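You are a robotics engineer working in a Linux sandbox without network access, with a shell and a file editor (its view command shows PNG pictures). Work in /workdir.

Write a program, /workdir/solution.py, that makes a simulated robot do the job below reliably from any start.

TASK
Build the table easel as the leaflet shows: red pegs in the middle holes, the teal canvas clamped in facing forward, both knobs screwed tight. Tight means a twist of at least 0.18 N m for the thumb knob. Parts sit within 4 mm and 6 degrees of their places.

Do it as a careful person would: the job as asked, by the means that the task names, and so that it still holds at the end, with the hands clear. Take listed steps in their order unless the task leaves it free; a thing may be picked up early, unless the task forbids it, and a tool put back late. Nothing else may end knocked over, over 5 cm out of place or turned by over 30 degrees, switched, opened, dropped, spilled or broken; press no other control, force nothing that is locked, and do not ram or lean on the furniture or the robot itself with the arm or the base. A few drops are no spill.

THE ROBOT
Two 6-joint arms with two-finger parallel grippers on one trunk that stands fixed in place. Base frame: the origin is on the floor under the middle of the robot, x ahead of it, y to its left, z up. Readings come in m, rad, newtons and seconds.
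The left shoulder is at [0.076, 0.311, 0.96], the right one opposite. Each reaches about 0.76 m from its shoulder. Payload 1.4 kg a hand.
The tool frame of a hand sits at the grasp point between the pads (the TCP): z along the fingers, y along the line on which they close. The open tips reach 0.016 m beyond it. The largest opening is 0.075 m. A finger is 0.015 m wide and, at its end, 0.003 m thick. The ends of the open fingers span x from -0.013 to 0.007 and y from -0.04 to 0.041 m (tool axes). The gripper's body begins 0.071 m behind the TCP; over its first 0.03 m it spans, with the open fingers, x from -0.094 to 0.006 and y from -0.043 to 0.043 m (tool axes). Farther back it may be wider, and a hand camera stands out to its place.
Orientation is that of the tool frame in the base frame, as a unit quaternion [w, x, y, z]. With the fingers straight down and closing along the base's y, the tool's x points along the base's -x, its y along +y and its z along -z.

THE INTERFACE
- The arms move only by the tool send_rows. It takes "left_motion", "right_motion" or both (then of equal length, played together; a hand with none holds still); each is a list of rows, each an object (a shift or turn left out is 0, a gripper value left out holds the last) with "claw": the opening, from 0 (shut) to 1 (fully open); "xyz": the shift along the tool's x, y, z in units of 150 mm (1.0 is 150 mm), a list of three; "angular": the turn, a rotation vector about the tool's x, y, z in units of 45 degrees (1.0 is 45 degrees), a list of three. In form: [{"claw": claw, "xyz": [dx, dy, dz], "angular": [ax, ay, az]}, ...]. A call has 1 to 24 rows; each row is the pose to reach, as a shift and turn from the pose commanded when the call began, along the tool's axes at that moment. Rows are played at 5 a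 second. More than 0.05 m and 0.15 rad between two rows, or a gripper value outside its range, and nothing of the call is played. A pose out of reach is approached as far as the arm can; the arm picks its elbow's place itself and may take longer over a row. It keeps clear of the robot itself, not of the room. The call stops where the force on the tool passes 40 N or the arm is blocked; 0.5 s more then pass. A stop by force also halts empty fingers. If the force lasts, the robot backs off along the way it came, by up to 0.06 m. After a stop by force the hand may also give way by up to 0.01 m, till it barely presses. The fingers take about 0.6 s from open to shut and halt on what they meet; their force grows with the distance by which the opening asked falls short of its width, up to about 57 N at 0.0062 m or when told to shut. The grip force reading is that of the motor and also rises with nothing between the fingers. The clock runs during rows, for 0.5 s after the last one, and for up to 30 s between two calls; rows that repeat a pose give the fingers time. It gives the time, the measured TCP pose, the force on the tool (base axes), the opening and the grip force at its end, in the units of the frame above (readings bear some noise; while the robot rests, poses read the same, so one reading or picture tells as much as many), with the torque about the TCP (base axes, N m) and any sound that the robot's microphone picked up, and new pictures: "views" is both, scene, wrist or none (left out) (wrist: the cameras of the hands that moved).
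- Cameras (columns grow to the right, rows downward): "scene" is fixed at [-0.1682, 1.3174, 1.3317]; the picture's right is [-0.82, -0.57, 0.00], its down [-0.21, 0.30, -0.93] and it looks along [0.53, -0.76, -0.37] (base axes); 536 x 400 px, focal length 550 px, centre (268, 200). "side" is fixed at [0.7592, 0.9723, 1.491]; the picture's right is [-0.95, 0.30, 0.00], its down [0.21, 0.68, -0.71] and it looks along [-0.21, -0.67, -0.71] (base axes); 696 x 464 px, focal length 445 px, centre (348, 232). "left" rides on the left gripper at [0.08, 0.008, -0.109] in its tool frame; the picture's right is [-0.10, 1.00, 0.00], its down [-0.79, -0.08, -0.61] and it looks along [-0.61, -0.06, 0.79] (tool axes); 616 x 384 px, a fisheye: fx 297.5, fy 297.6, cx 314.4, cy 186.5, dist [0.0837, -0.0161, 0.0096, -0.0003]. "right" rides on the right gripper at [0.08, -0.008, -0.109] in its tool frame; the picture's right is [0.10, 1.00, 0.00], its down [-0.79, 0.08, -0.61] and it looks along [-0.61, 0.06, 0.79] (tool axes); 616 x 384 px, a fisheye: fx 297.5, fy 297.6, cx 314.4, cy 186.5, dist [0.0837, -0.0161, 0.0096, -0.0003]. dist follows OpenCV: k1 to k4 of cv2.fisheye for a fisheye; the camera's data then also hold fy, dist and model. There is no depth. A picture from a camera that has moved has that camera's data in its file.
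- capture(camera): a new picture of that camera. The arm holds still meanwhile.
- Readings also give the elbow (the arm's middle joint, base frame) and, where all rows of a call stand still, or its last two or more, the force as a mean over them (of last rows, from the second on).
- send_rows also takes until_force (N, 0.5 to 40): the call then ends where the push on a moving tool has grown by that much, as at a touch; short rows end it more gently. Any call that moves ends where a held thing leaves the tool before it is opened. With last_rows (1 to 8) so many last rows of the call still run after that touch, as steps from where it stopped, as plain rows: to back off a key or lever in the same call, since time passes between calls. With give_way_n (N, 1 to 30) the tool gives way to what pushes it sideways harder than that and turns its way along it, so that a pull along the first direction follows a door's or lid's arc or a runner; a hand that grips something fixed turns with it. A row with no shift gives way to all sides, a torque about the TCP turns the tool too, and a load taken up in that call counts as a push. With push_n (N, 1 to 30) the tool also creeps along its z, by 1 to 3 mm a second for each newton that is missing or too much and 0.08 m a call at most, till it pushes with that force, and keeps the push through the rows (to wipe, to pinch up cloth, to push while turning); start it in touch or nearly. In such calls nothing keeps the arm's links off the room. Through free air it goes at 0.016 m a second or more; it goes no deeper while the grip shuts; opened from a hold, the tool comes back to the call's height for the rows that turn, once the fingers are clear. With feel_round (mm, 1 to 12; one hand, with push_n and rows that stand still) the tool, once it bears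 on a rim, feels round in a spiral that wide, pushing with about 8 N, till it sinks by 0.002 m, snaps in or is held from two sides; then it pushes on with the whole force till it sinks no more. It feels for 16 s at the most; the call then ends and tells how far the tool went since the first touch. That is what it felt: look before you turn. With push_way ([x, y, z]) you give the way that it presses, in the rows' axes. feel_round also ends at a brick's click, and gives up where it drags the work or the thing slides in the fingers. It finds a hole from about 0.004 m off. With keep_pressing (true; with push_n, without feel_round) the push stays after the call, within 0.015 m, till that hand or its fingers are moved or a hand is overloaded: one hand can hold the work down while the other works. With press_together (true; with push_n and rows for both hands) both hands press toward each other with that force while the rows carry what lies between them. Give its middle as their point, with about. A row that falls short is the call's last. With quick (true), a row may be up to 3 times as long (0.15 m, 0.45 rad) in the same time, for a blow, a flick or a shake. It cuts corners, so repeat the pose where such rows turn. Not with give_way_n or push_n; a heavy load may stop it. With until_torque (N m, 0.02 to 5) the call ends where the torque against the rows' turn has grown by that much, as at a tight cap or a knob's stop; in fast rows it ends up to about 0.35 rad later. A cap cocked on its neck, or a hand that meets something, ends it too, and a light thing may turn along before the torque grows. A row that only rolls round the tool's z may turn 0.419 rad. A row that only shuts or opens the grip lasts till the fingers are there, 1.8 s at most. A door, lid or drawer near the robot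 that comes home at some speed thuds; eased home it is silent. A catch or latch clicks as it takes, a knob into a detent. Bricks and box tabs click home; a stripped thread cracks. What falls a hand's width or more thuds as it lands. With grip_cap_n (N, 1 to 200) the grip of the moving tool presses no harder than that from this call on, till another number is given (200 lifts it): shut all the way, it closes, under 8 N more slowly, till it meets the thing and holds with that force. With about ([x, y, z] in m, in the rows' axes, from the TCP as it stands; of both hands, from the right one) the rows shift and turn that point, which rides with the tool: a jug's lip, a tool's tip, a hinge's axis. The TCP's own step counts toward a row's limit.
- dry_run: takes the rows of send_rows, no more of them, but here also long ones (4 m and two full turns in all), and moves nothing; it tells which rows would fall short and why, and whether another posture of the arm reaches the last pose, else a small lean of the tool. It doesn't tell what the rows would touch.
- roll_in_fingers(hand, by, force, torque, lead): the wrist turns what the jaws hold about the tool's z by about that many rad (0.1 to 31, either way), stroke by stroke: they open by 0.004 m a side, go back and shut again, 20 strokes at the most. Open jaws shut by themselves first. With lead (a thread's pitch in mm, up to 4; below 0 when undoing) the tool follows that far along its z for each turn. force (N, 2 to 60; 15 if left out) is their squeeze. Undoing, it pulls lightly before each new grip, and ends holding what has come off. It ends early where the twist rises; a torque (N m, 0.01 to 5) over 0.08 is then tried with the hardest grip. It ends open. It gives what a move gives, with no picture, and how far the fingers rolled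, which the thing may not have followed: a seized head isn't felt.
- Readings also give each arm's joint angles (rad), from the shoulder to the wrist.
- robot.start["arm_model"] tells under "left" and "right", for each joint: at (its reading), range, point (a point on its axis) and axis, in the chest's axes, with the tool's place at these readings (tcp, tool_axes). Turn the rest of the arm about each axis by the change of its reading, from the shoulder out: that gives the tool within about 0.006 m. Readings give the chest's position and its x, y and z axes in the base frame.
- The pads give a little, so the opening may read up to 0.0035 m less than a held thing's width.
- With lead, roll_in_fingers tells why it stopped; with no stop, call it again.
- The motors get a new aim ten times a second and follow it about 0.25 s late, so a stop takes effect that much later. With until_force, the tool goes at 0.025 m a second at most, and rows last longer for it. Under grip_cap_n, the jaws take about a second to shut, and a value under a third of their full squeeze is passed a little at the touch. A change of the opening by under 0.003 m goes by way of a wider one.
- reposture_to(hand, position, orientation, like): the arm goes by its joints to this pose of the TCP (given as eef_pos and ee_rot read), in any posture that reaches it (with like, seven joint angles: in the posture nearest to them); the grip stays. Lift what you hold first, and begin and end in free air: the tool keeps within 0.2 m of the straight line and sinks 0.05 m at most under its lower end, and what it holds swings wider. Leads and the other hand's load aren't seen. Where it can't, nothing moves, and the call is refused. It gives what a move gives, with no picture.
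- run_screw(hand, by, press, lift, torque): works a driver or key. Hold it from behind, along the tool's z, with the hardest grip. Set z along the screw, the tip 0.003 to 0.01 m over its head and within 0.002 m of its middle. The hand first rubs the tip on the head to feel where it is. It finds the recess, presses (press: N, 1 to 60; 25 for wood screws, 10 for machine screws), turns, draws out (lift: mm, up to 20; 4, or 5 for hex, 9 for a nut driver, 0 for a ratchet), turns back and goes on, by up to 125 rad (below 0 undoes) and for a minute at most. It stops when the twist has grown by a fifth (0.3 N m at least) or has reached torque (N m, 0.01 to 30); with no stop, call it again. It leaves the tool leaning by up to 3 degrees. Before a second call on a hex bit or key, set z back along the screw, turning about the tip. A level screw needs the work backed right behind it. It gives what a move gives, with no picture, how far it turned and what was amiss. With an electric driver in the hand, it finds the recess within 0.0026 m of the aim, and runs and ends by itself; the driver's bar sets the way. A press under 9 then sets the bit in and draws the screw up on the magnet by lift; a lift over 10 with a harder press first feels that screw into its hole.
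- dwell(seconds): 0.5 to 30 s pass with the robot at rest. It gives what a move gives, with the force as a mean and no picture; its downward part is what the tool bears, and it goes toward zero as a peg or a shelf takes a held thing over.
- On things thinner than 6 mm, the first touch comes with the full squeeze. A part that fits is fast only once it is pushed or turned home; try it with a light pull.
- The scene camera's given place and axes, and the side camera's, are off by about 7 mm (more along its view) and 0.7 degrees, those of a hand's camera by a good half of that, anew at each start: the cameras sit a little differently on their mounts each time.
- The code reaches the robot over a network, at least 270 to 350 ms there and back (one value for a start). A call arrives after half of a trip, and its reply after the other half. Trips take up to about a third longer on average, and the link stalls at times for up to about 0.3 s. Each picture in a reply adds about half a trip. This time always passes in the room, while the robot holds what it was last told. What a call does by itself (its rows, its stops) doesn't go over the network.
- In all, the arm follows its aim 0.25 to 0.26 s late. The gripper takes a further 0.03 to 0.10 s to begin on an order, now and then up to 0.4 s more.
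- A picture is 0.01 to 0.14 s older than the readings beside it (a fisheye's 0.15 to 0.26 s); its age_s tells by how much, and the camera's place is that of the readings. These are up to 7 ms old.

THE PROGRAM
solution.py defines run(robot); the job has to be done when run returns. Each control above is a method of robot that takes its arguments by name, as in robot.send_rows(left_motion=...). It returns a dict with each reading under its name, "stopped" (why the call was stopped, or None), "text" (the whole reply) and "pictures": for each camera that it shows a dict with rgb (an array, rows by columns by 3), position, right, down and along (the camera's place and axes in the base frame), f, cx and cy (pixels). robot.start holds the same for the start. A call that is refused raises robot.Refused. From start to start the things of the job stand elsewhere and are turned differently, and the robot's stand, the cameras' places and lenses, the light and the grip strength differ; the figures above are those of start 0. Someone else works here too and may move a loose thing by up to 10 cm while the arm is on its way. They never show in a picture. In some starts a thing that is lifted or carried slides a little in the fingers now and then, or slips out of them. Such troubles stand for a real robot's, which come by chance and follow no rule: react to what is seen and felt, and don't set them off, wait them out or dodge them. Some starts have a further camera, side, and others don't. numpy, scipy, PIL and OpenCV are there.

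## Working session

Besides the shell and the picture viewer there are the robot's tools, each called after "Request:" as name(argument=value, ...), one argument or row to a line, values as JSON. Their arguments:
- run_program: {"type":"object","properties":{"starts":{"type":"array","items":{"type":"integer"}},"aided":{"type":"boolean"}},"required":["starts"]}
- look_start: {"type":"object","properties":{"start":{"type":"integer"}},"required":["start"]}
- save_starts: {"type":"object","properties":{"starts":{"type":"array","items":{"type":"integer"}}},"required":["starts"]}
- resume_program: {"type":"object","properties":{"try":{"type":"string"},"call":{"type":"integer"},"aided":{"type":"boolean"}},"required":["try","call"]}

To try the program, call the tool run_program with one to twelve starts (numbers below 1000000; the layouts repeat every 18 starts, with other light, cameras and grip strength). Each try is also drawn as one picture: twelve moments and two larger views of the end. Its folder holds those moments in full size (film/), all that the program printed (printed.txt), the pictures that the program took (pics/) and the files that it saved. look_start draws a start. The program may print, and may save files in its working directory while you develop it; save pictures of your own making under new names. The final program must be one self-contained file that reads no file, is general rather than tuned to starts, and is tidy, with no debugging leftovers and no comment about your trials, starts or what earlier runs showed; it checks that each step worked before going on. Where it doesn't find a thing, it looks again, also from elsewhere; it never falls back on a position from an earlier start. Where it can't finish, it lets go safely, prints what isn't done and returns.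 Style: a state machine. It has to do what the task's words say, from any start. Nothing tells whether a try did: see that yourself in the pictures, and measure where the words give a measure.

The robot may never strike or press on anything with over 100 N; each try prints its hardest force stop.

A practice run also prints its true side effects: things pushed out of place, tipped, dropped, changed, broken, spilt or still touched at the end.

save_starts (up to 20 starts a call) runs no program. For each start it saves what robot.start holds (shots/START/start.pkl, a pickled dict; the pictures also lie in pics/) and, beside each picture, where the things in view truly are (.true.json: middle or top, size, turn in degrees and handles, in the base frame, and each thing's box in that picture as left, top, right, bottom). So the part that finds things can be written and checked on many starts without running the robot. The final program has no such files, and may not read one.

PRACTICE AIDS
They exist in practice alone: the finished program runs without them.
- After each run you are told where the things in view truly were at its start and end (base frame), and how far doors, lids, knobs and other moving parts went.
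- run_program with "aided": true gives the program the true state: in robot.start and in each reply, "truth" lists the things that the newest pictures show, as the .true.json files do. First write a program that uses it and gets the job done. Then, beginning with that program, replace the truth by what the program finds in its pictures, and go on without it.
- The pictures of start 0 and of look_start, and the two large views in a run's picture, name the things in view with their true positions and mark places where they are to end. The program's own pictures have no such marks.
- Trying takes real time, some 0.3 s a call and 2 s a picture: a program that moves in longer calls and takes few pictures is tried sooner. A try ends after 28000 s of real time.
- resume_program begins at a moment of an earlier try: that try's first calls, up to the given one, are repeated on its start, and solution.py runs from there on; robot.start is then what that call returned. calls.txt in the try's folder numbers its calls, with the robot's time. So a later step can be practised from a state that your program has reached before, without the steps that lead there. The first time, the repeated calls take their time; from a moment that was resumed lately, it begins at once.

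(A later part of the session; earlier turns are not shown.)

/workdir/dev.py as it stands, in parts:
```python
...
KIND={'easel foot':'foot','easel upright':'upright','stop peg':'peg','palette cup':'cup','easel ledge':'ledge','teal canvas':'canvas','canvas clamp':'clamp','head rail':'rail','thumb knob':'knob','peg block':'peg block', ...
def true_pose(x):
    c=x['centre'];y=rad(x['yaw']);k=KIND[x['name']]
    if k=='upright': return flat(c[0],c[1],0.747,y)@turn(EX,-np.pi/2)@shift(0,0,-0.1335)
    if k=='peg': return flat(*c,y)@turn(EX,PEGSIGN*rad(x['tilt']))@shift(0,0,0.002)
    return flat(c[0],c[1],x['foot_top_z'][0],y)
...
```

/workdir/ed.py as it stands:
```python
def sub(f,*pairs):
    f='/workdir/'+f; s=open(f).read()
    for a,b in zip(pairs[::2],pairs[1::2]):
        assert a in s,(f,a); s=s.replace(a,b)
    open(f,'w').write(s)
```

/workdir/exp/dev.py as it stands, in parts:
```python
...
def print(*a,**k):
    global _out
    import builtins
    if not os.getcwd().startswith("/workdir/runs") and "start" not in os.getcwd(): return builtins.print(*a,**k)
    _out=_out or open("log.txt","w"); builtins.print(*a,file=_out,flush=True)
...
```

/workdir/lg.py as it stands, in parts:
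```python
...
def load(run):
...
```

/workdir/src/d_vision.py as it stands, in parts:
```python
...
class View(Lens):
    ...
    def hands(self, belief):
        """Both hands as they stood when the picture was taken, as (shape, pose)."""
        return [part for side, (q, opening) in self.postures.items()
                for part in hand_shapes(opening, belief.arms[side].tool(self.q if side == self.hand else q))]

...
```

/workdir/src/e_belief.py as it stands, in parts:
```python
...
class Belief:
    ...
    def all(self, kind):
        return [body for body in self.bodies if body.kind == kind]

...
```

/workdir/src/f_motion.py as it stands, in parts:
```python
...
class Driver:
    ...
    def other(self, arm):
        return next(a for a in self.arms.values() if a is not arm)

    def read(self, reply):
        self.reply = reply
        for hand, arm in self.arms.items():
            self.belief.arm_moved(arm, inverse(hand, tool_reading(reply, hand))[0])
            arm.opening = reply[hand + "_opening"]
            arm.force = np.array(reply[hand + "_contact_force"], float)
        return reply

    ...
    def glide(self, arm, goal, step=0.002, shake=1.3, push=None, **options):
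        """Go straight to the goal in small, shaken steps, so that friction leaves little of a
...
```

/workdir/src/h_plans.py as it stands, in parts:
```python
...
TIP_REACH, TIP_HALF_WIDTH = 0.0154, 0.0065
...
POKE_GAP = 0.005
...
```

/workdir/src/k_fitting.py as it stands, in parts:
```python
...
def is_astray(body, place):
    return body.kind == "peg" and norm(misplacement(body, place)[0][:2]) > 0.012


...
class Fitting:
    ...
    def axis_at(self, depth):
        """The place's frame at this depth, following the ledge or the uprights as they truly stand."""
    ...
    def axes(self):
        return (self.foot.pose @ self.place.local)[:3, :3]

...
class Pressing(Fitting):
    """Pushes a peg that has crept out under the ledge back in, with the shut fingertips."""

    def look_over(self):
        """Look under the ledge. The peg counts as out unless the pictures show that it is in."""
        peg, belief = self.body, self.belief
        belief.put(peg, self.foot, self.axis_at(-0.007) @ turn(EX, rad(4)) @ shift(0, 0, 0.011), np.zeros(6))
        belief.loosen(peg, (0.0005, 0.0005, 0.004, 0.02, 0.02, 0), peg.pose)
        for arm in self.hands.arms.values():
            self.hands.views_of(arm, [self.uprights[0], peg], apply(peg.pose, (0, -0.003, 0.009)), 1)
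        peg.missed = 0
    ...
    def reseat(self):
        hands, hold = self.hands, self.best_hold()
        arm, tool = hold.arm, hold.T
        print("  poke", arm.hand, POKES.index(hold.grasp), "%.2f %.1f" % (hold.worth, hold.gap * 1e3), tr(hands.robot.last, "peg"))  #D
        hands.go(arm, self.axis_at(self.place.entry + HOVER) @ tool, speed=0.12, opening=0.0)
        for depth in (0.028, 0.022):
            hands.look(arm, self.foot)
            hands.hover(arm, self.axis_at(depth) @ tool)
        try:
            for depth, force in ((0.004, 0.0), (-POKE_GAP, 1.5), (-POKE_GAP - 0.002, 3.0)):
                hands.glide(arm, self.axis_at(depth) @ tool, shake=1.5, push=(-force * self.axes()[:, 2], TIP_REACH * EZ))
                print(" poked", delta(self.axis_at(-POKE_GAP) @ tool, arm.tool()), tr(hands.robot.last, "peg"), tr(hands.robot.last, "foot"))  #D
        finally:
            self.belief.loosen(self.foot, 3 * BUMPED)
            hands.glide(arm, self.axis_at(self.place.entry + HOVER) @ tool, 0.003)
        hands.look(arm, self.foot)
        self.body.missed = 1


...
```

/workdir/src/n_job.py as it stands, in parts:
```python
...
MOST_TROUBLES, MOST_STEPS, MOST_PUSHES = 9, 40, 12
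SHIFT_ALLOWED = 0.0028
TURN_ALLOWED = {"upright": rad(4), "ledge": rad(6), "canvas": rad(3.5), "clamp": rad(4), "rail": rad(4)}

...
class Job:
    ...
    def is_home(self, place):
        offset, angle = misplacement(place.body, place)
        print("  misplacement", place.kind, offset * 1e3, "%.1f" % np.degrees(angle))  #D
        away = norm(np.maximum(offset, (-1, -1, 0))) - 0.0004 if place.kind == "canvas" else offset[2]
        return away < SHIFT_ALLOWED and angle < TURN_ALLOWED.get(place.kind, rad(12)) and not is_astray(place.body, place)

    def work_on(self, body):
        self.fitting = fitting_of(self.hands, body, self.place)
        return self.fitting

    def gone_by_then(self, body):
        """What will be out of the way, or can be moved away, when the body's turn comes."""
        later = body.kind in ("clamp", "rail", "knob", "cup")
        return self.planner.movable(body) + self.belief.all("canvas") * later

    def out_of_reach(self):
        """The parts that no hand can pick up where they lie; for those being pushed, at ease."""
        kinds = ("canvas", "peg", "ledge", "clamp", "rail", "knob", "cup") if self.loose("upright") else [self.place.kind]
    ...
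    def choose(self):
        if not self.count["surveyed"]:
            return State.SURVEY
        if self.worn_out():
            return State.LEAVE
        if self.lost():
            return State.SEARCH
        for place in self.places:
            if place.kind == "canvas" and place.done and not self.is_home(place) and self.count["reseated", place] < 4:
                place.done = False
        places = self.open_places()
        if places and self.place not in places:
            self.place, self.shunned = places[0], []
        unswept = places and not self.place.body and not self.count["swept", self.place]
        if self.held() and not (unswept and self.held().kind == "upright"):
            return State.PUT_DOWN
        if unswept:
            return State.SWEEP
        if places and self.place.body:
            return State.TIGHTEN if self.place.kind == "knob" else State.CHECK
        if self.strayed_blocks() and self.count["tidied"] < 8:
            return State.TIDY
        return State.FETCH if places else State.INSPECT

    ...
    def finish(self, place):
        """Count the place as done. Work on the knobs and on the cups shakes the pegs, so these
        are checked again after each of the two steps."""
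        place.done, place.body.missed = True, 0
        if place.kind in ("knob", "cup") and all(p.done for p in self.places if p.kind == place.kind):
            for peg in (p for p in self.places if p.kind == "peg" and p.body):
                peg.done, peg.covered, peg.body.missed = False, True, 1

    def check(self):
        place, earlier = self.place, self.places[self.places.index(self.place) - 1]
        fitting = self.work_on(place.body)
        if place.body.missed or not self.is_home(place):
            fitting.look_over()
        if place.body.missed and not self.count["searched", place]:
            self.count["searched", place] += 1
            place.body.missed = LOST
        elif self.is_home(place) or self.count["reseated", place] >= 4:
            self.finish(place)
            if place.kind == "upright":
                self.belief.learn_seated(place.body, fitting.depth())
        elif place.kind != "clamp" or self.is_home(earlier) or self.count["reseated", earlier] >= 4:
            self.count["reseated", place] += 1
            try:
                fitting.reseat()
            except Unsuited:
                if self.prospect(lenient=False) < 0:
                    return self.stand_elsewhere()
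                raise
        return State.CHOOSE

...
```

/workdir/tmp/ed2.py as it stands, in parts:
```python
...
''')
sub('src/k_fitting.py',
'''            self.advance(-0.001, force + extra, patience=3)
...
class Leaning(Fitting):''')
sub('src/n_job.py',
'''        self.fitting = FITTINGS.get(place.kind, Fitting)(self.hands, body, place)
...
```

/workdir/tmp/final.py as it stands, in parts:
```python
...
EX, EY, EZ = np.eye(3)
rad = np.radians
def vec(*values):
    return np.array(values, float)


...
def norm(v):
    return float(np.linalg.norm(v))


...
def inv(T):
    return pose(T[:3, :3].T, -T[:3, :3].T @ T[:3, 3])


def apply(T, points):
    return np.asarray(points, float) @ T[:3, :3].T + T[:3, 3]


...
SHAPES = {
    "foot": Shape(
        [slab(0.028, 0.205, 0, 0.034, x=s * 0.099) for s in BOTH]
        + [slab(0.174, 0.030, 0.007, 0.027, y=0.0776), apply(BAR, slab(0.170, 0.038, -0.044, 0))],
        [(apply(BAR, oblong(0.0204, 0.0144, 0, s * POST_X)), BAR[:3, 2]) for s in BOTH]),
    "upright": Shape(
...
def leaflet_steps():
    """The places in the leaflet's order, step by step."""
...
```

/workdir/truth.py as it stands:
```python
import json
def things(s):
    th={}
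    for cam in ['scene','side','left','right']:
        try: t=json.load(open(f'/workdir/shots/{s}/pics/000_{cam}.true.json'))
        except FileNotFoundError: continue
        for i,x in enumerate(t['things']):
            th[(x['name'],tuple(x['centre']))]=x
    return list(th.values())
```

```bash
cd /workdir && export OMP_NUM_THREADS=1 OPENBLAS_NUM_THREADS=1 && cat > tmp/e8.py <<'EOF'
exec(open('/workdir/dev.py').read())
import glob
PL=[p for p in sum(leaflet_steps(),[]) if p.kind=='peg']
for run in sorted(sum([glob.glob(a) for a in sys.argv[1:]],[])):
    n=0; rows=[]
    try: L=load(run)
    except Exception: continue
    for name,kw,r in L:
        if name in('note','start') or not isinstance(r,dict): continue
        n+=1
        Fs=[x for x in r.get('truth',[]) if KIND[x['name']]=='foot']
        if not Fs: continue
        T=true_pose(Fs[0]); row=[n]+[np.nan]*7
        for x in r.get('truth',[]):
            c=apply(inv(T),x['centre']); k=KIND[x['name']]
            if k=='peg':
                for i,P in enumerate(PL):
                    d=(apply(inv(P.local),c)-SHAPES['peg'].middle)*1e3
                    if norm(d)<30: row[1+i]=d[2]
            if k=='ledge' and norm(c[:2])<0.04: row[3]=x['tilt']; row[6]=c[2]*1e3
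            if k=='upright' and c[2]>0.1: row[4+(c[0]>0)]=c[0]*1e3
        rows.append(row)
    a=np.array(rows); st=[]
    for l in open(run+'/log.txt'):
        w=l.split()
        if l.startswith('== '): st.append((w[1],w[2]+w[3],int(w[5])))
    print(run)
    for (s,k,c),(s2,k2,c2) in zip(st,st[1:]):
        if c2-c>3 and (s in('TIGHTEN','ARRANGE') or s=='CHECK' and k.startswith('peg')) and c>300:
            def at(c,j):
                m=a[(a[:,0]<=c)&~np.isnan(a[:,j])]
                return m[-1,j] if len(m) else np.nan
            m=a[(a[:,0]>=c)&(a[:,0]<=c2)]
            if np.isnan(at(c,1)): continue
            with np.errstate(all='ignore'):
                import warnings; warnings.simplefilter('ignore')
                print('   %s %s %d-%d p0 %.1f>%.1f p1 %.1f>%.1f ledge t %.0f..%.0f mean %.1f z %.0f upr %.1f %.1f'%(s,k,c,c2,at(c,1),at(c2,1),at(c,2),at(c2,2),np.nanmin(m[:,3]) if len(m) else 0,np.nanmax(m[:,3]) if len(m) else 0,np.nanmean(m[:,3]),np.nanmean(m[:,6]),np.nanmean(m[:,4]),np.nanmean(m[:,5])))
EOF
(PYTHONPATH=$PYTHONPATH:/workdir python3 tmp/e8.py 'runs/024_*' 'runs/025_start14[2-5]' > tmp/o1.txt 2>&1 & PYTHONPATH=$PYTHONPATH:/workdir python3 tmp/e8.py 'runs/025_start14[6-8]' 'runs/025_start15*' > tmp/o2.txt 2>&1; wait); cat tmp/o1.txt tmp/o2.txt
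```

```text
runs/024_start127
   CHECK peg2 311-327 p0 1.8>0.5 p1 1.8>1.8 ledge t 8..12 mean 8.2 z 105 upr -49.8 49.8
   CHECK peg2 327-331 p0 0.5>0.5 p1 1.8>1.8 ledge t 8..8 mean 8.0 z 105 upr -48.6 49.8
runs/024_start129
runs/024_start132
   CHECK peg2 313-330 p0 6.3>3.3 p1 13.6>13.6 ledge t 13..14 mean 13.1 z 99 upr -48.8 50.2
   CHECK peg2 330-347 p0 3.3>0.2 p1 13.6>13.6 ledge t 13..14 mean 13.2 z 99 upr -49.5 49.4
   CHECK peg2 347-352 p0 0.2>0.2 p1 13.6>13.6 ledge t 14..14 mean 14.0 z 100 upr -49.5 49.4
   CHECK peg3 352-368 p0 0.2>-0.3 p1 13.6>13.6 ledge t 11..14 mean 13.3 z 100 upr -49.3 49.5
   CHECK peg3 368-385 p0 -0.3>-0.3 p1 13.6>13.6 ledge t 10..11 mean 10.7 z 100 upr -48.9 49.7
   CHECK peg3 394-407 p0 -0.3>-0.3 p1 13.6>13.6 ledge t 10..10 mean 10.0 z 99 upr -49.4 50.2
   CHECK peg3 407-424 p0 -0.3>-0.3 p1 13.6>13.6 ledge t 10..14 mean 10.9 z 99 upr -49.1 50.1
   CHECK peg3 424-429 p0 -0.3>0.6 p1 13.6>13.6 ledge t 13..13 mean 13.0 z 99 upr -49.0 50.2
runs/024_start136
runs/025_start142
   TIGHTEN knob8 477-589 p0 1.9>1.9 p1 0.6>0.6 ledge t 7..8 mean 7.9 z 105 upr -50.7 49.4
   TIGHTEN knob9 620-725 p0 2.3>1.9 p1 0.6>0.6 ledge t 7..8 mean 7.8 z 105 upr -49.9 49.9
   CHECK peg2 725-730 p0 1.9>1.9 p1 0.6>1.5 ledge t 8..8 mean 8.0 z 105 upr -49.9 49.4
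   CHECK peg3 730-735 p0 1.9>1.9 p1 1.5>1.5 ledge t 8..8 mean 8.0 z 105 upr -49.9 49.4
   CHECK peg2 807-811 p0 1.9>1.9 p1 1.5>1.5 ledge t 8..8 mean 8.0 z 105 upr -49.9 49.4
   ARRANGE peg2 811-841 p0 1.9>2.7 p1 1.5>0.5 ledge t 8..8 mean 8.0 z 105 upr -50.0 49.6
   CHECK peg2 841-846 p0 2.7>2.7 p1 0.5>0.5 ledge t 8..8 mean 8.0 z 105 upr -50.2 49.5
   CHECK peg3 846-850 p0 2.7>2.7 p1 0.5>0.5 ledge t 8..8 mean 8.0 z 105 upr -50.2 49.5
runs/025_start143
   TIGHTEN knob8 458-588 p0 0.7>2.1 p1 0.4>1.8 ledge t 7..8 mean 7.9 z 105 upr -50.2 50.0
   TIGHTEN knob9 638-772 p0 2.1>2.8 p1 1.8>2.5 ledge t 8..8 mean 8.0 z 105 upr -50.2 49.4
   CHECK peg2 772-778 p0 2.8>2.8 p1 2.5>2.5 ledge t 8..8 mean 8.0 z 105 upr -49.6 49.4
   CHECK peg3 778-782 p0 2.8>2.8 p1 2.5>2.5 ledge t 8..8 mean 8.0 z 105 upr -49.6 49.4
   ARRANGE cup11 814-841 p0 3.5>3.8 p1 2.5>2.0 ledge t 8..10 mean 8.2 z 105 upr -49.7 49.5
runs/025_start144
   TIGHTEN knob8 550-759 p0 1.8>1.8 p1 1.0>1.8 ledge t 7..8 mean 8.0 z 105 upr -49.5 50.5
   TIGHTEN knob9 853-1106 p0 1.8>3.2 p1 1.3>1.3 ledge t 7..8 mean 7.9 z 105 upr -49.6 50.0
   CHECK peg2 1106-1111 p0 3.2>3.2 p1 1.3>1.3 ledge t 7..7 mean 7.0 z 105 upr -49.3 50.0
   ARRANGE cup10 1145-1161 p0 2.4>2.3 p1 1.3>-0.5 ledge t 8..8 mean 8.0 z 105 upr -49.8 49.4
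   ARRANGE cup10 1161-1179 p0 2.3>3.2 p1 -0.5>-0.2 ledge t 8..8 mean 8.0 z 105 upr -49.6 49.7
   CHECK peg2 1209-1219 p0 3.2>3.2 p1 -0.2>-0.2 ledge t 8..8 mean 8.0 z 105 upr -49.3 49.8
runs/025_start145
   TIGHTEN knob8 484-614 p0 1.6>2.6 p1 0.4>0.4 ledge t 7..8 mean 7.8 z 105 upr -49.9 50.1
   TIGHTEN knob9 663-840 p0 2.6>2.6 p1 1.4>1.4 ledge t 7..8 mean 7.5 z 105 upr -49.9 50.0
   CHECK peg2 840-845 p0 2.6>2.6 p1 1.4>2.4 ledge t 8..8 mean 8.0 z 105 upr -49.9 50.1
   CHECK peg3 845-849 p0 2.6>2.6 p1 2.4>2.4 ledge t 8..8 mean 8.0 z 105 upr -49.9 50.1
   ARRANGE cup11 879-914 p0 2.6>2.5 p1 1.4>2.0 ledge t 8..10 mean 8.1 z 105 upr -50.0 49.7
   CHECK peg2 968-973 p0 1.8>1.8 p1 2.0>2.0 ledge t 8..8 mean 8.0 z 105 upr -50.5 49.5
   CHECK peg3 973-977 p0 1.8>1.8 p1 2.0>2.0 ledge t 8..8 mean 8.0 z 105 upr -50.5 49.5
runs/025_start146
   ARRANGE ledge4 390-416 p0 0.5>0.1 p1 2.6>1.5 ledge t nan..nan mean nan z nan upr -50.3 50.1
   TIGHTEN knob8 682-824 p0 0.1>0.5 p1 0.6>0.6 ledge t 7..8 mean 7.1 z 104 upr -51.3 49.1
   TIGHTEN knob9 876-1037 p0 0.5>1.4 p1 1.5>0.6 ledge t 7..8 mean 7.6 z 105 upr -50.4 49.4
   CHECK peg2 1037-1042 p0 1.4>1.4 p1 0.6>0.6 ledge t 8..8 mean 8.0 z 105 upr -50.3 49.5
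   CHECK peg3 1042-1046 p0 1.4>1.4 p1 0.6>0.6 ledge t 8..8 mean 8.0 z 105 upr -50.3 49.5
   ARRANGE cup11 1079-1103 p0 1.4>1.5 p1 0.6>0.6 ledge t 7..8 mean 8.0 z 105 upr -50.2 49.9
   CHECK peg2 1139-1143 p0 1.5>1.5 p1 0.6>0.6 ledge t 8..8 mean 8.0 z 105 upr -50.2 50.1
runs/025_start147
   TIGHTEN knob8 464-615 p0 3.1>13.5 p1 1.0>13.3 ledge t 8..13 mean 10.6 z 104 upr -48.8 50.5
   TIGHTEN knob9 645-794 p0 14.2>14.2 p1 13.3>14.7 ledge t 11..12 mean 11.1 z 101 upr -49.6 50.7
   CHECK peg2 794-811 p0 14.2>12.5 p1 14.7>14.9 ledge t 10..12 mean 11.0 z 101 upr -49.8 50.3
   CHECK peg2 811-828 p0 12.5>12.2 p1 14.9>14.3 ledge t 12..13 mean 12.2 z 101 upr -49.9 49.5
   CHECK peg2 828-845 p0 12.2>10.4 p1 14.3>14.0 ledge t 13..13 mean 13.0 z 101 upr -50.0 49.7
   CHECK peg2 845-862 p0 10.4>10.9 p1 14.0>14.4 ledge t 13..13 mean 13.0 z 102 upr -49.6 50.0
   CHECK peg2 862-867 p0 10.9>10.9 p1 14.4>14.4 ledge t 13..13 mean 13.0 z 102 upr -49.3 49.9
   CHECK peg3 867-883 p0 10.9>11.1 p1 14.4>12.3 ledge t 13..13 mean 13.0 z 102 upr -49.4 49.9
   CHECK peg3 883-900 p0 11.1>11.6 p1 12.3>11.3 ledge t 13..14 mean 13.2 z 102 upr -49.5 49.7
   CHECK peg3 900-918 p0 11.6>11.7 p1 11.3>9.0 ledge t 13..14 mean 13.7 z 102 upr -49.4 50.3
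   CHECK peg3 918-936 p0 11.7>13.0 p1 9.0>4.4 ledge t 13..13 mean 13.0 z 103 upr -49.9 49.5
   CHECK peg3 936-941 p0 13.0>13.0 p1 4.4>4.4 ledge t 13..13 mean 13.0 z 103 upr -49.8 49.7
   CHECK peg2 1010-1014 p0 13.5>13.5 p1 4.4>4.4 ledge t 13..13 mean 13.0 z 103 upr -49.8 49.7
   CHECK peg2 1022-1026 p0 13.5>13.5 p1 4.4>4.4 ledge t 13..13 mean 13.0 z 103 upr -49.8 49.7
   CHECK peg2 1034-1038 p0 13.5>13.5 p1 4.4>4.4 ledge t 13..13 mean 13.0 z 103 upr -49.8 49.7
runs/025_start148
runs/025_start151
   ARRANGE ledge4 348-370 p0 0.8>-0.2 p1 1.2>0.7 ledge t nan..nan mean nan z nan upr -50.2 49.9
   TIGHTEN knob8 620-875 p0 0.1>0.8 p1 0.7>1.7 ledge t 7..8 mean 7.7 z 105 upr -49.9 49.8
   TIGHTEN knob9 910-1063 p0 0.8>2.0 p1 1.7>1.7 ledge t 7..8 mean 7.7 z 105 upr -49.9 49.4
   CHECK peg2 1063-1068 p0 2.0>2.0 p1 1.7>1.7 ledge t 7..7 mean 7.0 z 105 upr -49.8 49.4
   ARRANGE cup10 1101-1109 p0 2.0>2.0 p1 1.7>1.7 ledge t 7..7 mean 7.0 z 105 upr -49.8 49.4
   ARRANGE cup10 1111-1126 p0 2.0>2.5 p1 1.7>1.5 ledge t 7..7 mean 7.0 z 105 upr -49.6 49.5
   ARRANGE cup10 1137-1160 p0 2.5>1.0 p1 1.5>2.7 ledge t 7..8 mean 7.4 z 105 upr -49.5 49.6
   CHECK peg2 1196-1200 p0 1.0>1.0 p1 2.1>2.1 ledge t 7..7 mean 7.0 z 105 upr -49.2 49.8
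   CHECK peg3 1200-1204 p0 1.0>1.0 p1 2.1>2.1 ledge t 7..7 mean 7.0 z 105 upr -49.2 49.8
runs/025_start153
   ARRANGE canvas5 345-370 p0 0.1>0.3 p1 0.3>1.1 ledge t 7..8 mean 7.6 z 105 upr -49.9 50.2
   TIGHTEN knob8 548-797 p0 0.9>1.7 p1 1.1>0.9 ledge t 7..8 mean 7.7 z 105 upr -49.6 49.9
   ARRANGE knob9 797-844 p0 1.7>-0.1 p1 0.9>0.0 ledge t 8..8 mean 8.0 z 105 upr -50.0 50.1
   TIGHTEN knob9 876-999 p0 1.6>1.6 p1 0.9>0.9 ledge t 7..8 mean 7.7 z 105 upr -50.1 49.5
   CHECK peg2 999-1005 p0 1.6>1.6 p1 0.9>0.9 ledge t 8..8 mean 8.0 z 105 upr -49.8 49.5
   CHECK peg3 1005-1009 p0 1.6>1.6 p1 0.9>0.9 ledge t 8..8 mean 8.0 z 105 upr -49.8 49.5
   CHECK peg3 1096-1100 p0 0.7>0.7 p1 0.9>0.9 ledge t 8..8 mean 8.0 z 105 upr -49.8 49.5
runs/025_start155
   ARRANGE canvas5 338-360 p0 1.4>0.4 p1 0.7>1.0 ledge t 7..8 mean 7.8 z 105 upr -50.2 49.9
   TIGHTEN knob8 528-699 p0 0.4>0.4 p1 0.5>1.0 ledge t 7..8 mean 8.0 z 105 upr -49.6 49.9
   TIGHTEN knob9 727-873 p0 0.4>1.8 p1 1.0>1.8 ledge t 7..8 mean 8.0 z 105 upr -50.1 49.8
   CHECK peg2 873-878 p0 1.8>1.8 p1 1.8>1.8 ledge t 8..8 mean 8.0 z 105 upr -49.7 49.6
   ARRANGE cup10 915-943 p0 1.3>0.9 p1 1.8>1.2 ledge t 8..8 mean 8.0 z 105 upr -49.8 49.7
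   CHECK peg2 1000-1004 p0 1.9>1.9 p1 1.3>1.3 ledge t 8..8 mean 8.0 z 105 upr -49.9 49.5
runs/025_start157
   CHECK peg2 305-332 p0 5.7>0.5 p1 nan>nan ledge t nan..nan mean nan z nan upr -50.1 50.0
   ARRANGE ledge4 384-426 p0 -0.4>1.0 p1 1.0>-0.3 ledge t nan..nan mean nan z nan upr -50.5 49.4
   ARRANGE ledge4 428-476 p0 0.6>0.0 p1 -0.3>0.3 ledge t nan..nan mean nan z nan upr -49.7 50.2
   TIGHTEN knob8 677-835 p0 -0.0>0.9 p1 0.2>1.2 ledge t 7..8 mean 8.0 z 105 upr -49.8 49.6
   TIGHTEN knob9 868-1033 p0 0.9>0.8 p1 1.3>1.2 ledge t 7..8 mean 7.9 z 105 upr -49.8 49.7
   CHECK peg2 1033-1038 p0 0.8>0.8 p1 1.2>1.2 ledge t 8..8 mean 8.0 z 105 upr -49.8 49.5
   CHECK peg3 1038-1042 p0 0.8>0.8 p1 1.2>1.2 ledge t 8..8 mean 8.0 z 105 upr -49.8 49.5
   ARRANGE cup10 1081-1099 p0 0.8>1.2 p1 1.2>0.5 ledge t 8..8 mean 8.0 z 105 upr -49.7 49.8
   CHECK peg2 1147-1153 p0 1.2>1.2 p1 1.9>1.9 ledge t 7..7 mean 7.0 z 104 upr -49.5 50.2
runs/025_start158
   TIGHTEN knob8 1091-1309 p0 0.7>0.7 p1 0.6>1.5 ledge t 7..8 mean 7.5 z 105 upr -50.2 49.6
```

```bash
cd /workdir && export OMP_NUM_THREADS=1 OPENBLAS_NUM_THREADS=1 && awk '/^== FIT peg 2/,/^== SWEEP peg 3/' runs/025_start147/log.txt | cut -c1-200; cat > tmp/e9.py <<'EOF'
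exec(open('/workdir/dev.py').read())
import glob
PL=[p for p in sum(leaflet_steps(),[]) if p.kind=='peg']
for run in sorted(sum([glob.glob(a) for a in sys.argv[1:]],[])):
    n=0; rows=[]
    try: L=load(run)
    except Exception: continue
    for name,kw,r in L:
        if name in('note','start') or not isinstance(r,dict): continue
        n+=1
        Fs=[x for x in r.get('truth',[]) if KIND[x['name']]=='foot']
        if not Fs: continue
        T=true_pose(Fs[0]); row=[n]+[np.nan]*2
        for x in r.get('truth',[]):
            c=apply(inv(T),x['centre']); k=KIND[x['name']]
            if k=='peg':
                for i,P in enumerate(PL):
                    d=(apply(inv(P.local),c)-SHAPES['peg'].middle)*1e3
                    if norm(d)<30: row[1+i]=d[2]
        rows.append(row)
    a=np.array(rows); cur=None; last=None; s=''
    for l in open(run+'/log.txt'):
        w=l.split()
        if l.startswith('== '):
            if cur and cur[0]=='CHECK' and cur[1]=='peg' and last is not None:
                c=int(w[5]); m=a[(a[:,0]>=c-2)&(a[:,0]<c+25)][:,cur[2]-1]; m=m[~np.isnan(m)]
                s+=' | %d: %.1f/%.1f'%(cur[2]-2,last,m.mean() if len(m) else np.nan)
            cur=(w[1],w[2],int(w[3])); last=None
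        if 'misplacement peg' in l: last=float(l.split('[')[1].split(']')[0].split()[2])
    print(run[14:],s)
EOF
PYTHONPATH=$PYTHONPATH:/workdir python3 tmp/e9.py 'runs/025_*'
```

```text
== FIT peg 2 call 124 t 263 cpu 28
  look l 127 foo 0.69/132 lea 0.98/79 led 0.95/8 upr 0.91/156 upr 0.99/17 cla 0.75/29 peg 0.73/4
  look r 130 foo 0.73/64 lea 0.77/99 upr 0.94/106 upr 0.86/162 peg 0.91/20
  look l 132 foo 0.68/136 lea 0.97/72 upr 0.89/151 upr 0.80/16 cla 0.75/26 peg 0.80/7
  look r 133 foo 0.82/60 lea 0.83/95 upr 0.94/106 upr 0.84/158 peg 0.89/20
lined [   0.5    1.1    7.2    0.6    0.5   -0.2] bias [  -2.2    2.2   -1.4    1.9    0.7    2.3]
 in [  -0.6    0.2   16.8    0.1    0.2    0.2]
 adv 12.8 [  -1.2    1.2   12.4    0.3   -0.0   -0.2]
  look l 136 foo 0.76/152 lea 0.97/76 upr 0.89/154 upr 0.80/20 cla 0.82/16 peg 0.84/7
  look r 137 foo 0.85/56 lea 0.83/87 upr 0.94/106 upr 0.83/155 peg 0.89/12
seen [   0.1    0.5   12.8   -0.1   -0.1   -0.4] [([0.427, -0.061, 0.747], -73.0, 90), ([0.476, 0.34, 0.831], -56.0, 79)]
  entered peg 0 [  -0.3    0.4]
 adv 7.8 [   0.2    0.4    6.8    0.1    0.0   -0.1]
 adv -1.2 [   1.2   -0.9    2.5   -0.5    0.6    0.5]
 adv -2.5 [   1.3   -0.9    2.4   -0.8    0.9    0.7]
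 adv -2.6 [   1.1   -1.0    2.3   -0.6    0.8    0.8]
 adv -2.7 [   1.3   -1.1    2.2   -1.0    0.6    1.1]
  look l 143 foo 0.78/142 lea 0.97/71 upr 0.90/155 upr 0.85/43 cla 0.76/11 peg 0.76/7
  look r 144 foo 0.82/61 lea 0.83/81 upr 0.92/104 upr 0.83/148 peg 0.93/8
seen [   0.5   -0.5    3.7   -0.9    0.8    1.1] [([0.427, -0.061, 0.747], -73.0, 90), ([0.486, 0.337, 0.829], -49.0, 78)]
 adv -1.3 [   0.6   -1.2    2.0   -0.5    0.6    0.9]
 adv -3.0 [   0.8   -0.9    0.2   -0.2    0.2    0.7]
 adv -3.0 [   0.8   -0.9    0.0   -0.2    0.5    0.8]
 adv -3.0 [   0.5   -0.4   -0.9   -0.4    0.4    0.8]
  look l 149 foo 0.74/146 lea 0.94/77 upr 0.90/155 upr 0.82/36 cla 0.75/6 peg 0.72/7
  look r 150 foo 0.83/55 lea 0.85/81 upr 0.94/103 upr 0.85/148 peg 0.78/9
seen [   0.4   -0.6    3.5    0.3    1.1    0.9] [([0.427, -0.061, 0.747], -73.0, 90), ([0.49, 0.336, 0.829], -52.0, 78)]
 adv -1.5 [   0.7    1.2   -2.4    0.3    0.0    0.0]
  look l 152 foo 0.69/147 lea 0.93/73 upr 0.91/156 upr 0.77/30 cla 0.81/5 peg 0.73/7
  look r 153 foo 0.83/55 lea 0.87/83 upr 0.95/100 upr 0.88/149 peg 0.78/9
seen [   0.8   -0.4    3.8    1.4    1.0    0.2] [([0.427, -0.061, 0.747], -73.0, 90), ([0.496, 0.337, 0.829], -57.0, 79)]
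  look l 157 foo 0.80/115 lea 0.96/95 upr 0.89/154 upr 0.90/58 peg 0.98/16
  look r 158 foo 0.83/57 lea 0.83/104 upr 0.96/100 upr 0.87/153 peg 0.90/18
released [  -0.5   -1.6    3.3    0.2   -0.3    0.2] [([0.427, -0.061, 0.747], -73.0, 90), ([0.496, 0.337, 0.828], -72.0, 82)] [([0.501, 0.286, 0.769], -102.0, 0)]
== CHOOSE peg 2 call 158 t 324 cpu 31
== CHECK peg 2 call 158 t 324 cpu 31
  misplacement peg [   1.1   -1.2    1.9] 0.4
  misplacement peg [   1.1   -1.2    1.9] 0.4
== CHOOSE peg 2 call 158 t 324 cpu 31
== SWEEP peg 3 call 158 t 324 cpu 31
142  | 0: 0.1/0.0 | 1: 1.0/0.2 | 0: 2.8/1.9 | 1: 0.9/1.5 | 0: 3.1/1.9 | 0: 1.6/2.7 | 1: 1.2/0.5
143  | 0: -1.1/0.1 | 1: -0.9/0.3 | 0: 1.8/2.8 | 1: 1.2/2.5
144  | 0: -0.5/-0.1 | 1: -0.6/0.4 | 0: 1.4/3.1 | 1: -0.4/1.3 | 0: 1.1/3.2 | 1: -0.5/-0.2
145  | 0: 0.1/0.7 | 1: 0.2/0.4 | 0: 1.8/2.6 | 1: 0.9/2.1 | 0: 2.2/1.8 | 1: 0.8/2.0
146  | 0: -1.0/-0.0 | 1: 0.1/2.2 | 0: 0.3/1.4 | 1: -0.4/0.6 | 0: 0.5/1.5 | 1: -0.2/0.6
147  | 0: 1.9/4.0 | 1: -0.1/0.2 | 0: 3.1/12.4 | 0: 3.1/11.5 | 0: 3.2/10.6 | 0: 3.2/10.9 | 0: 3.2/11.0 | 1: 3.0/11.9 | 1: 3.0/10.5 | 1: 10.3/7.3 | 1: 8.3/4.3 | 1: 2.9/4.4 | 0: 3.2/13.5 | 1: 2.1/4.4 | 0: 3.2/13.5 | 0: 3.2/13.5
148 
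151  | 0: -0.6/-0.2 | 1: -0.3/0.8 | 0: 0.8/2.0 | 1: -0.1/1.7 | 0: -0.1/1.0 | 1: 1.3/2.1
153  | 0: -0.4/1.9 | 1: -0.9/0.8 | 0: 0.7/1.6 | 1: 0.0/0.9 | 0: 0.5/0.7 | 1: -0.2/0.9
155  | 0: -0.6/-0.7 | 1: -0.1/0.7 | 0: 1.3/1.8 | 1: -0.1/1.8 | 0: 1.4/1.9 | 1: 0.1/1.3
157  | 0: 4.8/0.5 | 0: -0.5/0.5 | 1: -0.4/0.5 | 0: -0.4/0.8 | 1: 0.8/1.2 | 0: -0.4/1.3 | 1: 0.8/1.8
158  | 0: -1.4/0.7 | 1: 1.6/0.6
```

```bash
cd /workdir && export OMP_NUM_THREADS=1 OPENBLAS_NUM_THREADS=1 && python3 - <<'EOF'
from ed import sub
sub('src/n_job.py',
'''SHIFT_ALLOWED = 0.0028
''','''SHIFT_ALLOWED, PEG_IN, PEG_FULLY_IN = 0.0028, 0.0021, 0.0013
''',
'''        away = norm(np.maximum(offset, (-1, -1, 0))) - 0.0004 if place.kind == "canvas" else offset[2]
        return away < SHIFT_ALLOWED and angle < TURN_ALLOWED.get(place.kind, rad(12)) and not is_astray(place.body, place)
''','''        away = norm(np.maximum(offset, (-1, -1, 0))) - 0.0004 if place.kind == "canvas" else offset[2]
        return (away < self.shift_allowed(place) and angle < TURN_ALLOWED.get(place.kind, rad(12))
                and not is_astray(place.body, place))

    def shift_allowed(self, place):
        """A peg that stands out a little works its way farther out as the easel is worked on."""
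        if place.kind != "peg" or self.count["reseated", place] > 4:
            return SHIFT_ALLOWED
        built = all(other.body for other in self.places)
        return PEG_IN if built or self.count["reseated", place] > 1 else PEG_FULLY_IN

    def given_up(self, place):
        return self.count["reseated", place] >= (8 if place.covered else 4)
''',
'''not self.is_home(place) and self.count["reseated", place] < 4:''','''not self.is_home(place) and not self.given_up(place):''',
'''        elif self.is_home(place) or self.count["reseated", place] >= 4:''','''        elif self.is_home(place) or self.given_up(place):''',
'''self.is_home(earlier) or self.count["reseated", earlier] >= 4:''','''self.is_home(earlier) or self.given_up(earlier):''',
'''                peg.done, peg.covered, peg.body.missed = False, True, 1
''','''                peg.done, peg.covered, peg.body.missed = False, True, 1
                self.count["reseated", peg] = self.count["steps", peg] = 0
''')
sub('src/k_fitting.py',
'''            for depth, force in ((0.004, 0.0), (-POKE_GAP, 1.5), (-POKE_GAP - 0.002, 3.0)):
                hands.glide(arm, self.axis_at(depth) @ tool, shake=1.5, push=(-force * self.axes()[:, 2], TIP_REACH * EZ))
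''','''            for depth, force in ((0.004, 0.0), (-POKE_GAP, 2.0), (-POKE_GAP - 0.003, 3.0)):
                push = self.axes() @ vec(0, 0.5, -1) * force, TIP_REACH * EZ
                hands.glide(arm, self.axis_at(depth) @ tool, 0.001, 1.5, push)
''',
'''    """Pushes a peg that has crept out under the ledge back in, with the shut fingertips."""
''','''    """Pushes a peg that has crept out under the ledge back in with the shut fingertips, and a
    little upward, so that the ledge's weight does not cant it."""
''')
EOF
sed -n 141,376p src/h_plans.py; awk '/^== SWEEP cup 11/{f=1} f' runs/025_start143/log.txt | grep -v "look\|slid \[" | cut -c1-170 | head -90
```

```text
        for spin in SPINS[kind] if len(SPINS[kind]) == 2 else [spin]:
            pivot = apply(spin @ grasp.T, 0.01 * EZ)
            spin = shift(*pivot) @ turn(up, skew) @ shift(*-pivot) @ spin
            worth = ease(arm.solve(np.array(pick_path(T)) @ spin @ grasp.T)[1].min())
            if worth > 0:
                holds.append(Hold(arm, grasp, spin, worth - grasp.cost - 0.8 * abs(skew), skew))
    return holds


def off(T, distance):
    """The pose of a part that is drawn back from T along its own z axis."""
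    return T @ shift(0, 0, distance)


def laid_flat(body, T):
    """The pose nearest to T in which the body lies on the table."""
    lying = LYING[body.kind]
    options = [T @ spin @ inv(lying) for spin in SPINS[body.kind]]
    best = max(options, key=lambda option: option[2, 2])
    level = turn(EZ, np.arctan2(best[1, 0] - best[0, 1], best[0, 0] + best[1, 1])) @ lying
    offset = apply(T, body.shape.middle) - apply(level, body.shape.middle)
    return moved(level, vec(offset[0], offset[1], TABLE_Z))


def pick_path(T, way=EZ):
    return [moved(T, z * way) for z in (0, 0.012, LIFT)]


def level_tools(kind, grasp):
    """The tool's poses for this grasp that come from above, with level jaws, as the part lies."""
    tools = SPINS[kind] @ grasp.T
    vertical = (LYING[kind] @ tools)[:, 2]
    return tools[(np.abs(vertical[:, 1]) < 0.2) & (vertical[:, 2] < 0.1)]


def fit_path(place, seat):
    return [off(seat, d) for d in np.linspace(place.drop, place.entry + HOVER, 3 + int(place.entry / 0.04))]


def fitting_tools(place, earlier):
    """The grasps that can be had from the table, each with the tool's poses in the foot's frame
    at which it leaves the hand clear of the easel all the way in."""
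    standing = shift(0, 0, TABLE_Z)
    easel = [(SHAPES["foot"], standing)] + [(SHAPES[p.kind], standing @ p.local) for p in earlier]
    found = []
    for grasp in grasps_at(place):
        tools, opening = SPINS[place.kind] @ grasp.T, opening_for(grasp.width, 0.007)
        lying = standing @ LYING[place.kind] @ shift(0, 0, 0.006 * (place.kind == "canvas"))
        if not place.covered and hand_gaps(lying @ tools, opening, [], True).max() < 0.003:
            continue
        for T in fit_path(place, standing @ place.local):
            tools = tools[hand_gaps(T @ tools, opening, easel) > 0.002] if len(tools) else tools
        found += [(grasp, place.local @ tool, off(place.local, place.entry + HOVER) @ tool)
                  for tool in tools[::1 + len(tools) // 7]]
    return found


def fitting_worth(arm, tools, feet):
    """For each pose of the foot, the worth of the best of these tools for the arm."""
    spare = np.minimum(*(arm.solve(feet[:, None] @ np.array([tool[k] for tool in tools]))[1] for k in (1, 2)))
    return (ease(spare) - [tool[0].cost for tool in tools]).max(1)


def placed_as(bodies):
    return [(body.shape, body.pose) for body in bodies]


def thinned(points, cell=0.012):
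    """One of the points for each small cell of space."""
    return points[np.unique(np.round(points / cell), axis=0, return_index=True)[1]]


def clearance_map(placed):
    """Over a grid on the table, the distance to the nearest of these placed shapes."""
    free = np.ones((480, 800), np.uint8)
    for shape, T in placed:
        for solid in shape.solids:
            cells = (apply(T, solid.corners)[:, 1::-1] + vec(0.9, 0)) / CELL
            cv2.fillConvexPoly(free, cv2.convexHull(np.round(cells).astype(np.int32)), 0)
    return cv2.distanceTransform(free, cv2.DIST_L2, 5) * CELL


def clearance_at(grid, x, y):
    return grid[np.clip(np.round(x / CELL).astype(int), 0, len(grid) - 1),
                np.clip(np.round((y + 0.9) / CELL).astype(int), 0, grid.shape[1] - 1)]


def homeness(block, poses):
    """Above 0 for the poses that are near enough to where a block stood at first."""
    E = inv(block.home) @ poses
    return np.minimum(1 - np.linalg.norm(E[..., :2, 3], axis=-1) / BLOCK_SHIFT,
                      1 - np.arcsin(np.minimum(np.abs(E[..., 1, 0]), 1)) / BLOCK_TURN)


def swept_by(hold, path):
    """The room that the hand takes along a part's path, and the arm at its start, as (shape, pose)."""
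    balls = link_balls(*hold.arm.links(hold.arm.solve(path[0] @ hold.T)[0])[1:])
    return ([(shape, T @ hold.T) for T in path for shape in (jaws(50), PALM, CAMERA)]
            + [(LINK_PIECE, shift(*ball)) for ball in balls if ball[2] < TABLE_Z + EASEL_HEIGHT + LINK_RADIUS])


class Planner:
    """Chooses arms, grasps and spots on the table. Holds that have failed are worth less."""

    def __init__(self, belief):
        self.belief, self.failed = belief, collections.Counter()

    def clear_holds(self, holds, body, path, least_gap, ignored=()):
        """Those of the holds that keep the hand clear of all else along the part's path; each
        is charged for coming close."""
        rest = self.belief.placed([body, *ignored, *self.belief.arms.values()])
        own = [(b.shape, path[0] @ inv(body.pose) @ b.pose) for b in self.belief.bodies
               if b is body or b.parent is body]
        found, groups = [], {}
        for hold in holds:
            groups.setdefault((hold.arm, hold.opening(0.007)), []).append(hold)
        for (arm, opening), group in groups.items():
            tips = lowest(jaws(round(opening * 1000)), path[0] @ np.array([hold.T for hold in group]))
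            group = [hold for hold, z in zip(group, tips) if z > -0.0015]
            for T in path:
                if not group:
                    break
                Q = arm.solve(T @ np.array([hold.T for hold in group]))[0]
                gaps = Room(arm, opening, rest + own * (T is path[0])).gaps(Q, True)
                for hold, gap in zip(group, gaps):
                    hold.gap = min(gap, hold.gap)
                group = [hold for hold in group if hold.gap > least_gap]
            for hold in group:
                hold.worth -= 60 * max(0.0065 - hold.gap, 0) + 0.25 * self.failed[body, arm, hold.grasp]
            found += group
        return sorted(found, key=lambda hold: -hold.worth)

    def holds_along(self, body, path, least_gap, choices=None, arms=None, ignored=()):
        holds = [hold for arm in arms or self.belief.arms.values()
                 for hold in reachable_holds(arm, body.kind, choices or GRASPS[body.kind], path)]
        return self.clear_holds(holds, body, path, least_gap, ignored)

    def picks(self, body, T, **options):
        """The ways to pick the body up, or to set it down, at the pose T."""
        return self.holds_along(body, pick_path(T), 0.003, **options)

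    def fittings(self, body, place, least_gap=0.0008, **options):
        """The ways to hold the body while it goes into its place."""
        seat = self.belief.foot.pose @ place.local
        return self.holds_along(body, fit_path(place, seat), least_gap, **{"choices": grasps_at(place), **options})

    def all_picks(self, body, ignored=()):
        """The ways to pick the body up where it is; if none is easy, also those with the jaws askew."""
        picks = self.picks(body, body.pose, ignored=ignored)
        if body.pose[2, 2] > 0.9 and body.kind in ROUND or best_worth(picks) > 0.7 and body.kind != "canvas":
            return picks
        choices = [grasp for grasp in GRASPS[body.kind] if grasp.width == GRASPS[body.kind][0].width]
        holds = [hold for arm in self.belief.arms.values() for skew in SKEWS for s in BOTH
                 for hold in skewed_holds(arm, body.kind, choices, body.pose, s * skew)]
        picks += self.clear_holds(holds, body, pick_path(body.pose), 0.003, ignored)
        block = self.belief.block_under(body)
        for pick in picks if block else []:
            pick.worth -= self.harm(block, body.pose @ pick.T @ inv(body.pose @ pick.grasp.T) @ block.pose)
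        return sorted(picks, key=lambda hold: -hold.worth)

    def harm(self, block, T):
        """How bad it is if a block is turned to this pose, away from its place or toward loose parts."""
        gaps = [shape_gap(block.shape, np.array([block.pose, T]), b.shape, b.pose, 0.05) for b in self.movable(block)]
        crowding = max(before - after for before, after in gaps)
        return np.clip(0.25 - homeness(block, T), 0, 0.3) + 0.3 * (homeness(block, T) < 0) + np.clip(40 * crowding, 0, 0.4)

    def movable(self, body):
        """The things on the table, other than this body, that may be put elsewhere."""
        return [b for b in self.belief.bodies if b is not body and b.parent is None and b.kind not in FIXED]

    def blockers(self, body, hold, path):
        """The movable things that stand in the way of a hold along the body's path."""
        Q = hold.arm.solve(np.array(path) @ hold.T)[0]
        return [other for other in self.movable(body) if Room(
            hold.arm, hold.opening(0.007), [(b.shape, b.pose) for b in self.belief.bodies
                                            if b is other or b.parent is other]).gaps(Q, True).min() < hold.gap - 1e-4]

    def any_hold(self, kind):
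        return [Hold(arm, grasp, np.eye(4), 1.0) for arm in self.belief.arms.values() for grasp in GRASPS[kind]]

    @staticmethod
    def pairs(picks, ends):
        """Picks that suit one of the holds at the other end, best first, with what both are worth."""
        best = {(hold.arm, hold.grasp): hold.worth for hold in ends[::-1]}
        found = [(min(pick.worth, best[pick.arm, pick.grasp]) + 0.2 * (pick.worth + best[pick.arm, pick.grasp]), pick)
                 for pick in picks if (pick.arm, pick.grasp) in best]
        return sorted(found, key=lambda item: -item[0])

    def free_spots(self, body, keep_out):
        """Poses at which the body would lie on the table with room all round, and that room."""
        random, table, count = self.belief.random, self.belief.table, int(2000 + 1e5 * body.shape.radius)
        poses = np.tile(np.eye(4), (count, 1, 1))
        poses[:, :3, :3] = axis_turns(2, random.uniform(-np.pi, np.pi, count))
        poses[:, :3, 3] = random.uniform((0.22, -0.45, TABLE_Z), (0.72, 0.7, TABLE_Z), (count, 3))
        poses[:count // 10] = laid_flat(body, body.last_rest) @ inv(LYING[body.kind]) @ np.array(
            [flat(*random.normal(0, 0.01, 2), 0, random.normal(0, 0.1)) for _ in range(count // 10)])
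        poses[:, 2, 3] = TABLE_Z
        poses = poses @ LYING[body.kind]
        grid = clearance_map(self.belief.placed([body, *self.belief.arms.values()]))
        for point in thinned(body.shape.probes):
            points = poses[:, :3] @ np.r_[point, 1]
            poses = poses[(table.depth(points) < -0.025) & (clearance_at(grid, *points.T[:2]) > 0.01)]
        poses = poses[:1500]
        room = np.full(len(poses), 0.05)
        for shape, T in self.belief.placed([body]) + list(keep_out):
            room = np.minimum(room, shape_gap(body.shape, poses, shape, T, 0.05))
            poses, room = poses[room > 0.012], room[room > 0.012]
        return poses, room

    @staticmethod
    def reach_at(kind, spots, holds):
        """For each spot, the worth of the best of these holds there, by the arms' reach alone."""
        worth = np.full(len(spots), -1.0)
        best = {(hold.arm, hold.grasp): hold.worth for hold in holds[::-1]}
        for (arm, grasp), value in best.items():
            tools = level_tools(kind, grasp)
            if len(tools):
                spare = nominal_spare(arm.hand, spots[:, None] @ tools).max(1)
                worth = np.maximum(worth, np.minimum(ease(spare) - grasp.cost, value))
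        return worth

    def stopover(self, body, picks, uses, keep_out=()):
        """A pick and a spot on the table from which the body can be taken up again with one of
        the holds that are of use, as (worth, pick, spot); None if there is none."""
        spots, room = self.free_spots(body, keep_out)
        worth = np.minimum(self.reach_at(body.kind, spots, picks), self.reach_at(body.kind, spots, uses))
        far = np.linalg.norm(spots[:, :3, 3] - body.pose[:3, 3], axis=1)
        found, choices = [], list({hold.grasp: None for hold in picks + uses})
        for k in np.argsort(-(worth + 4 * room - 0.1 * far))[:min(40, np.sum(worth > 0))]:
            there = self.picks(body, spots[k], choices=choices)
            before, after = self.pairs(picks, there), self.pairs(there, uses)
            if before and after:
                found.append((min(before[0][0], after[0][0]) + 4 * room[k] - 0.2, before[0][1], spots[k]))
            if len(found) == 4:
                break
        return max(found, key=lambda item: item[0], default=None)
== SWEEP cup 11 call 814 t 1911 cpu 96
  far []
== CHOOSE cup 11 call 814 t 1911 cpu 96
  misplacement canvas [  -0.5   -0.1   -4.4] 2.3
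== FETCH cup 11 call 814 t 1911 cpu 96
  fetch cup 0.80 False
== ARRANGE cup 11 call 814 t 1911 cpu 96
   way 13 [ 372.2  -17.3] -86 2 []
  slide left 9 13 of 13
  grip miss [   0.5   -0.6   -0.0    0.3   -0.0    0.1]
  opening 29.8
  easel at [  -4.1   -1.6    0.1   -0.0    0.1   -0.9]
== CHOOSE cup 11 call 841 t 1971 cpu 101
  misplacement canvas [  -0.5   -0.1   -4.5] 2.3
== FETCH cup 11 call 841 t 1971 cpu 101
  fetch cup 0.93 True
Trouble while trying to pick up the next part: no hand can bring the cup to its place
   at unblock:3580 < fetch:3559
== RECOVER cup 11 call 841 t 1971 cpu 102
== CHOOSE cup 11 call 843 t 1976 cpu 102
  misplacement canvas [  -0.5   -0.1   -4.5] 2.3
== FETCH cup 11 call 843 t 1976 cpu 102
  fetch cup 0.93 False
== ARRANGE cup 11 call 843 t 1976 cpu 102
Trouble while trying to slide the easel to where the hands can work on it: the easel cannot be slid to a better stand
   at best_way:3660 < arrange:3666
== RECOVER cup 11 call 843 t 1976 cpu 104
== CHOOSE cup 11 call 845 t 1983 cpu 104
  misplacement canvas [  -0.5   -0.1   -4.5] 2.3
== FETCH cup 11 call 845 t 1983 cpu 104
  fetch cup 0.93 False
Trouble while trying to pick up the next part: no hand can bring the cup to its place
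   at unblock:3580 < fetch:3559
== RECOVER cup 11 call 845 t 1983 cpu 106
== CHOOSE cup 11 call 847 t 1988 cpu 106
  misplacement canvas [  -0.5   -0.1   -4.5] 2.3
== FETCH cup 11 call 847 t 1988 cpu 106
  fetch cup 0.93 False
== ARRANGE cup 11 call 847 t 1988 cpu 106
Trouble while trying to slide the easel to where the hands can work on it: the easel cannot be slid to a better stand
   at best_way:3660 < arrange:3666
== RECOVER cup 11 call 847 t 1988 cpu 108
== CHOOSE cup 11 call 849 t 1994 cpu 109
  misplacement canvas [  -0.5   -0.1   -4.5] 2.3
== FETCH cup 11 call 849 t 1994 cpu 109
  fetch cup 0.93 False
Trouble while trying to pick up the next part: no hand can bring the cup to its place
   at unblock:3580 < fetch:3559
== RECOVER cup 11 call 849 t 1994 cpu 110
== CHOOSE cup 11 call 851 t 1999 cpu 110
  misplacement canvas [  -0.5   -0.1   -4.5] 2.3
== FETCH cup 11 call 851 t 1999 cpu 110
  fetch cup 0.93 False
== ARRANGE cup 11 call 851 t 1999 cpu 110
Trouble while trying to slide the easel to where the hands can work on it: the easel cannot be slid to a better stand
   at best_way:3660 < arrange:3666
== RECOVER cup 11 call 851 t 1999 cpu 112
== CHOOSE cup 11 call 853 t 2005 cpu 113
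  misplacement canvas [  -0.5   -0.1   -4.5] 2.3
== FETCH cup 11 call 853 t 2005 cpu 113
  fetch cup 0.93 False
Trouble while trying to pick up the next part: no hand can bring the cup to its place
   at unblock:3580 < fetch:3559
== RECOVER cup 11 call 853 t 2005 cpu 114
== CHOOSE cup 11 call 855 t 2010 cpu 114
  misplacement canvas [  -0.5   -0.1   -4.5] 2.3
== FETCH cup 11 call 855 t 2010 cpu 114
  fetch cup 0.93 False
== ARRANGE cup 11 call 855 t 2010 cpu 115
Trouble while trying to slide the easel to where the hands can work on it: the easel cannot be slid to a better stand
   at best_way:3660 < arrange:3666
== RECOVER cup 11 call 855 t 2010 cpu 117
== CHOOSE cup 11 call 857 t 2016 cpu 117
  misplacement canvas [  -0.5   -0.1   -4.5] 2.3
== FETCH cup 11 call 857 t 2016 cpu 117
  fetch cup 0.93 False
Trouble while trying to pick up the next part: no hand can bring the cup to its place
   at unblock:3580 < fetch:3559
== RECOVER cup 11 call 857 t 2016 cpu 118
== CHOOSE cup 11 call 859 t 2020 cpu 118
  misplacement canvas [  -0.5   -0.1   -4.5] 2.3
== FETCH cup 11 call 859 t 2020 cpu 118
  fetch cup 0.93 False
== ARRANGE cup 11 call 859 t 2020 cpu 119
Trouble while trying to slide the easel to where the hands can work on it: the easel cannot be slid to a better stand
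   at best_way:3660 < arrange:3666
== LEAVE cup 11 call 859 t 2020 cpu 121
  misplacement upright [  -0.6    0.4    0.3] 0.2
  misplacement upright [   0.1    0.7   -0.0] 0.5
  misplacement peg [  -0.3   -0.5    2.1] 4.4
```

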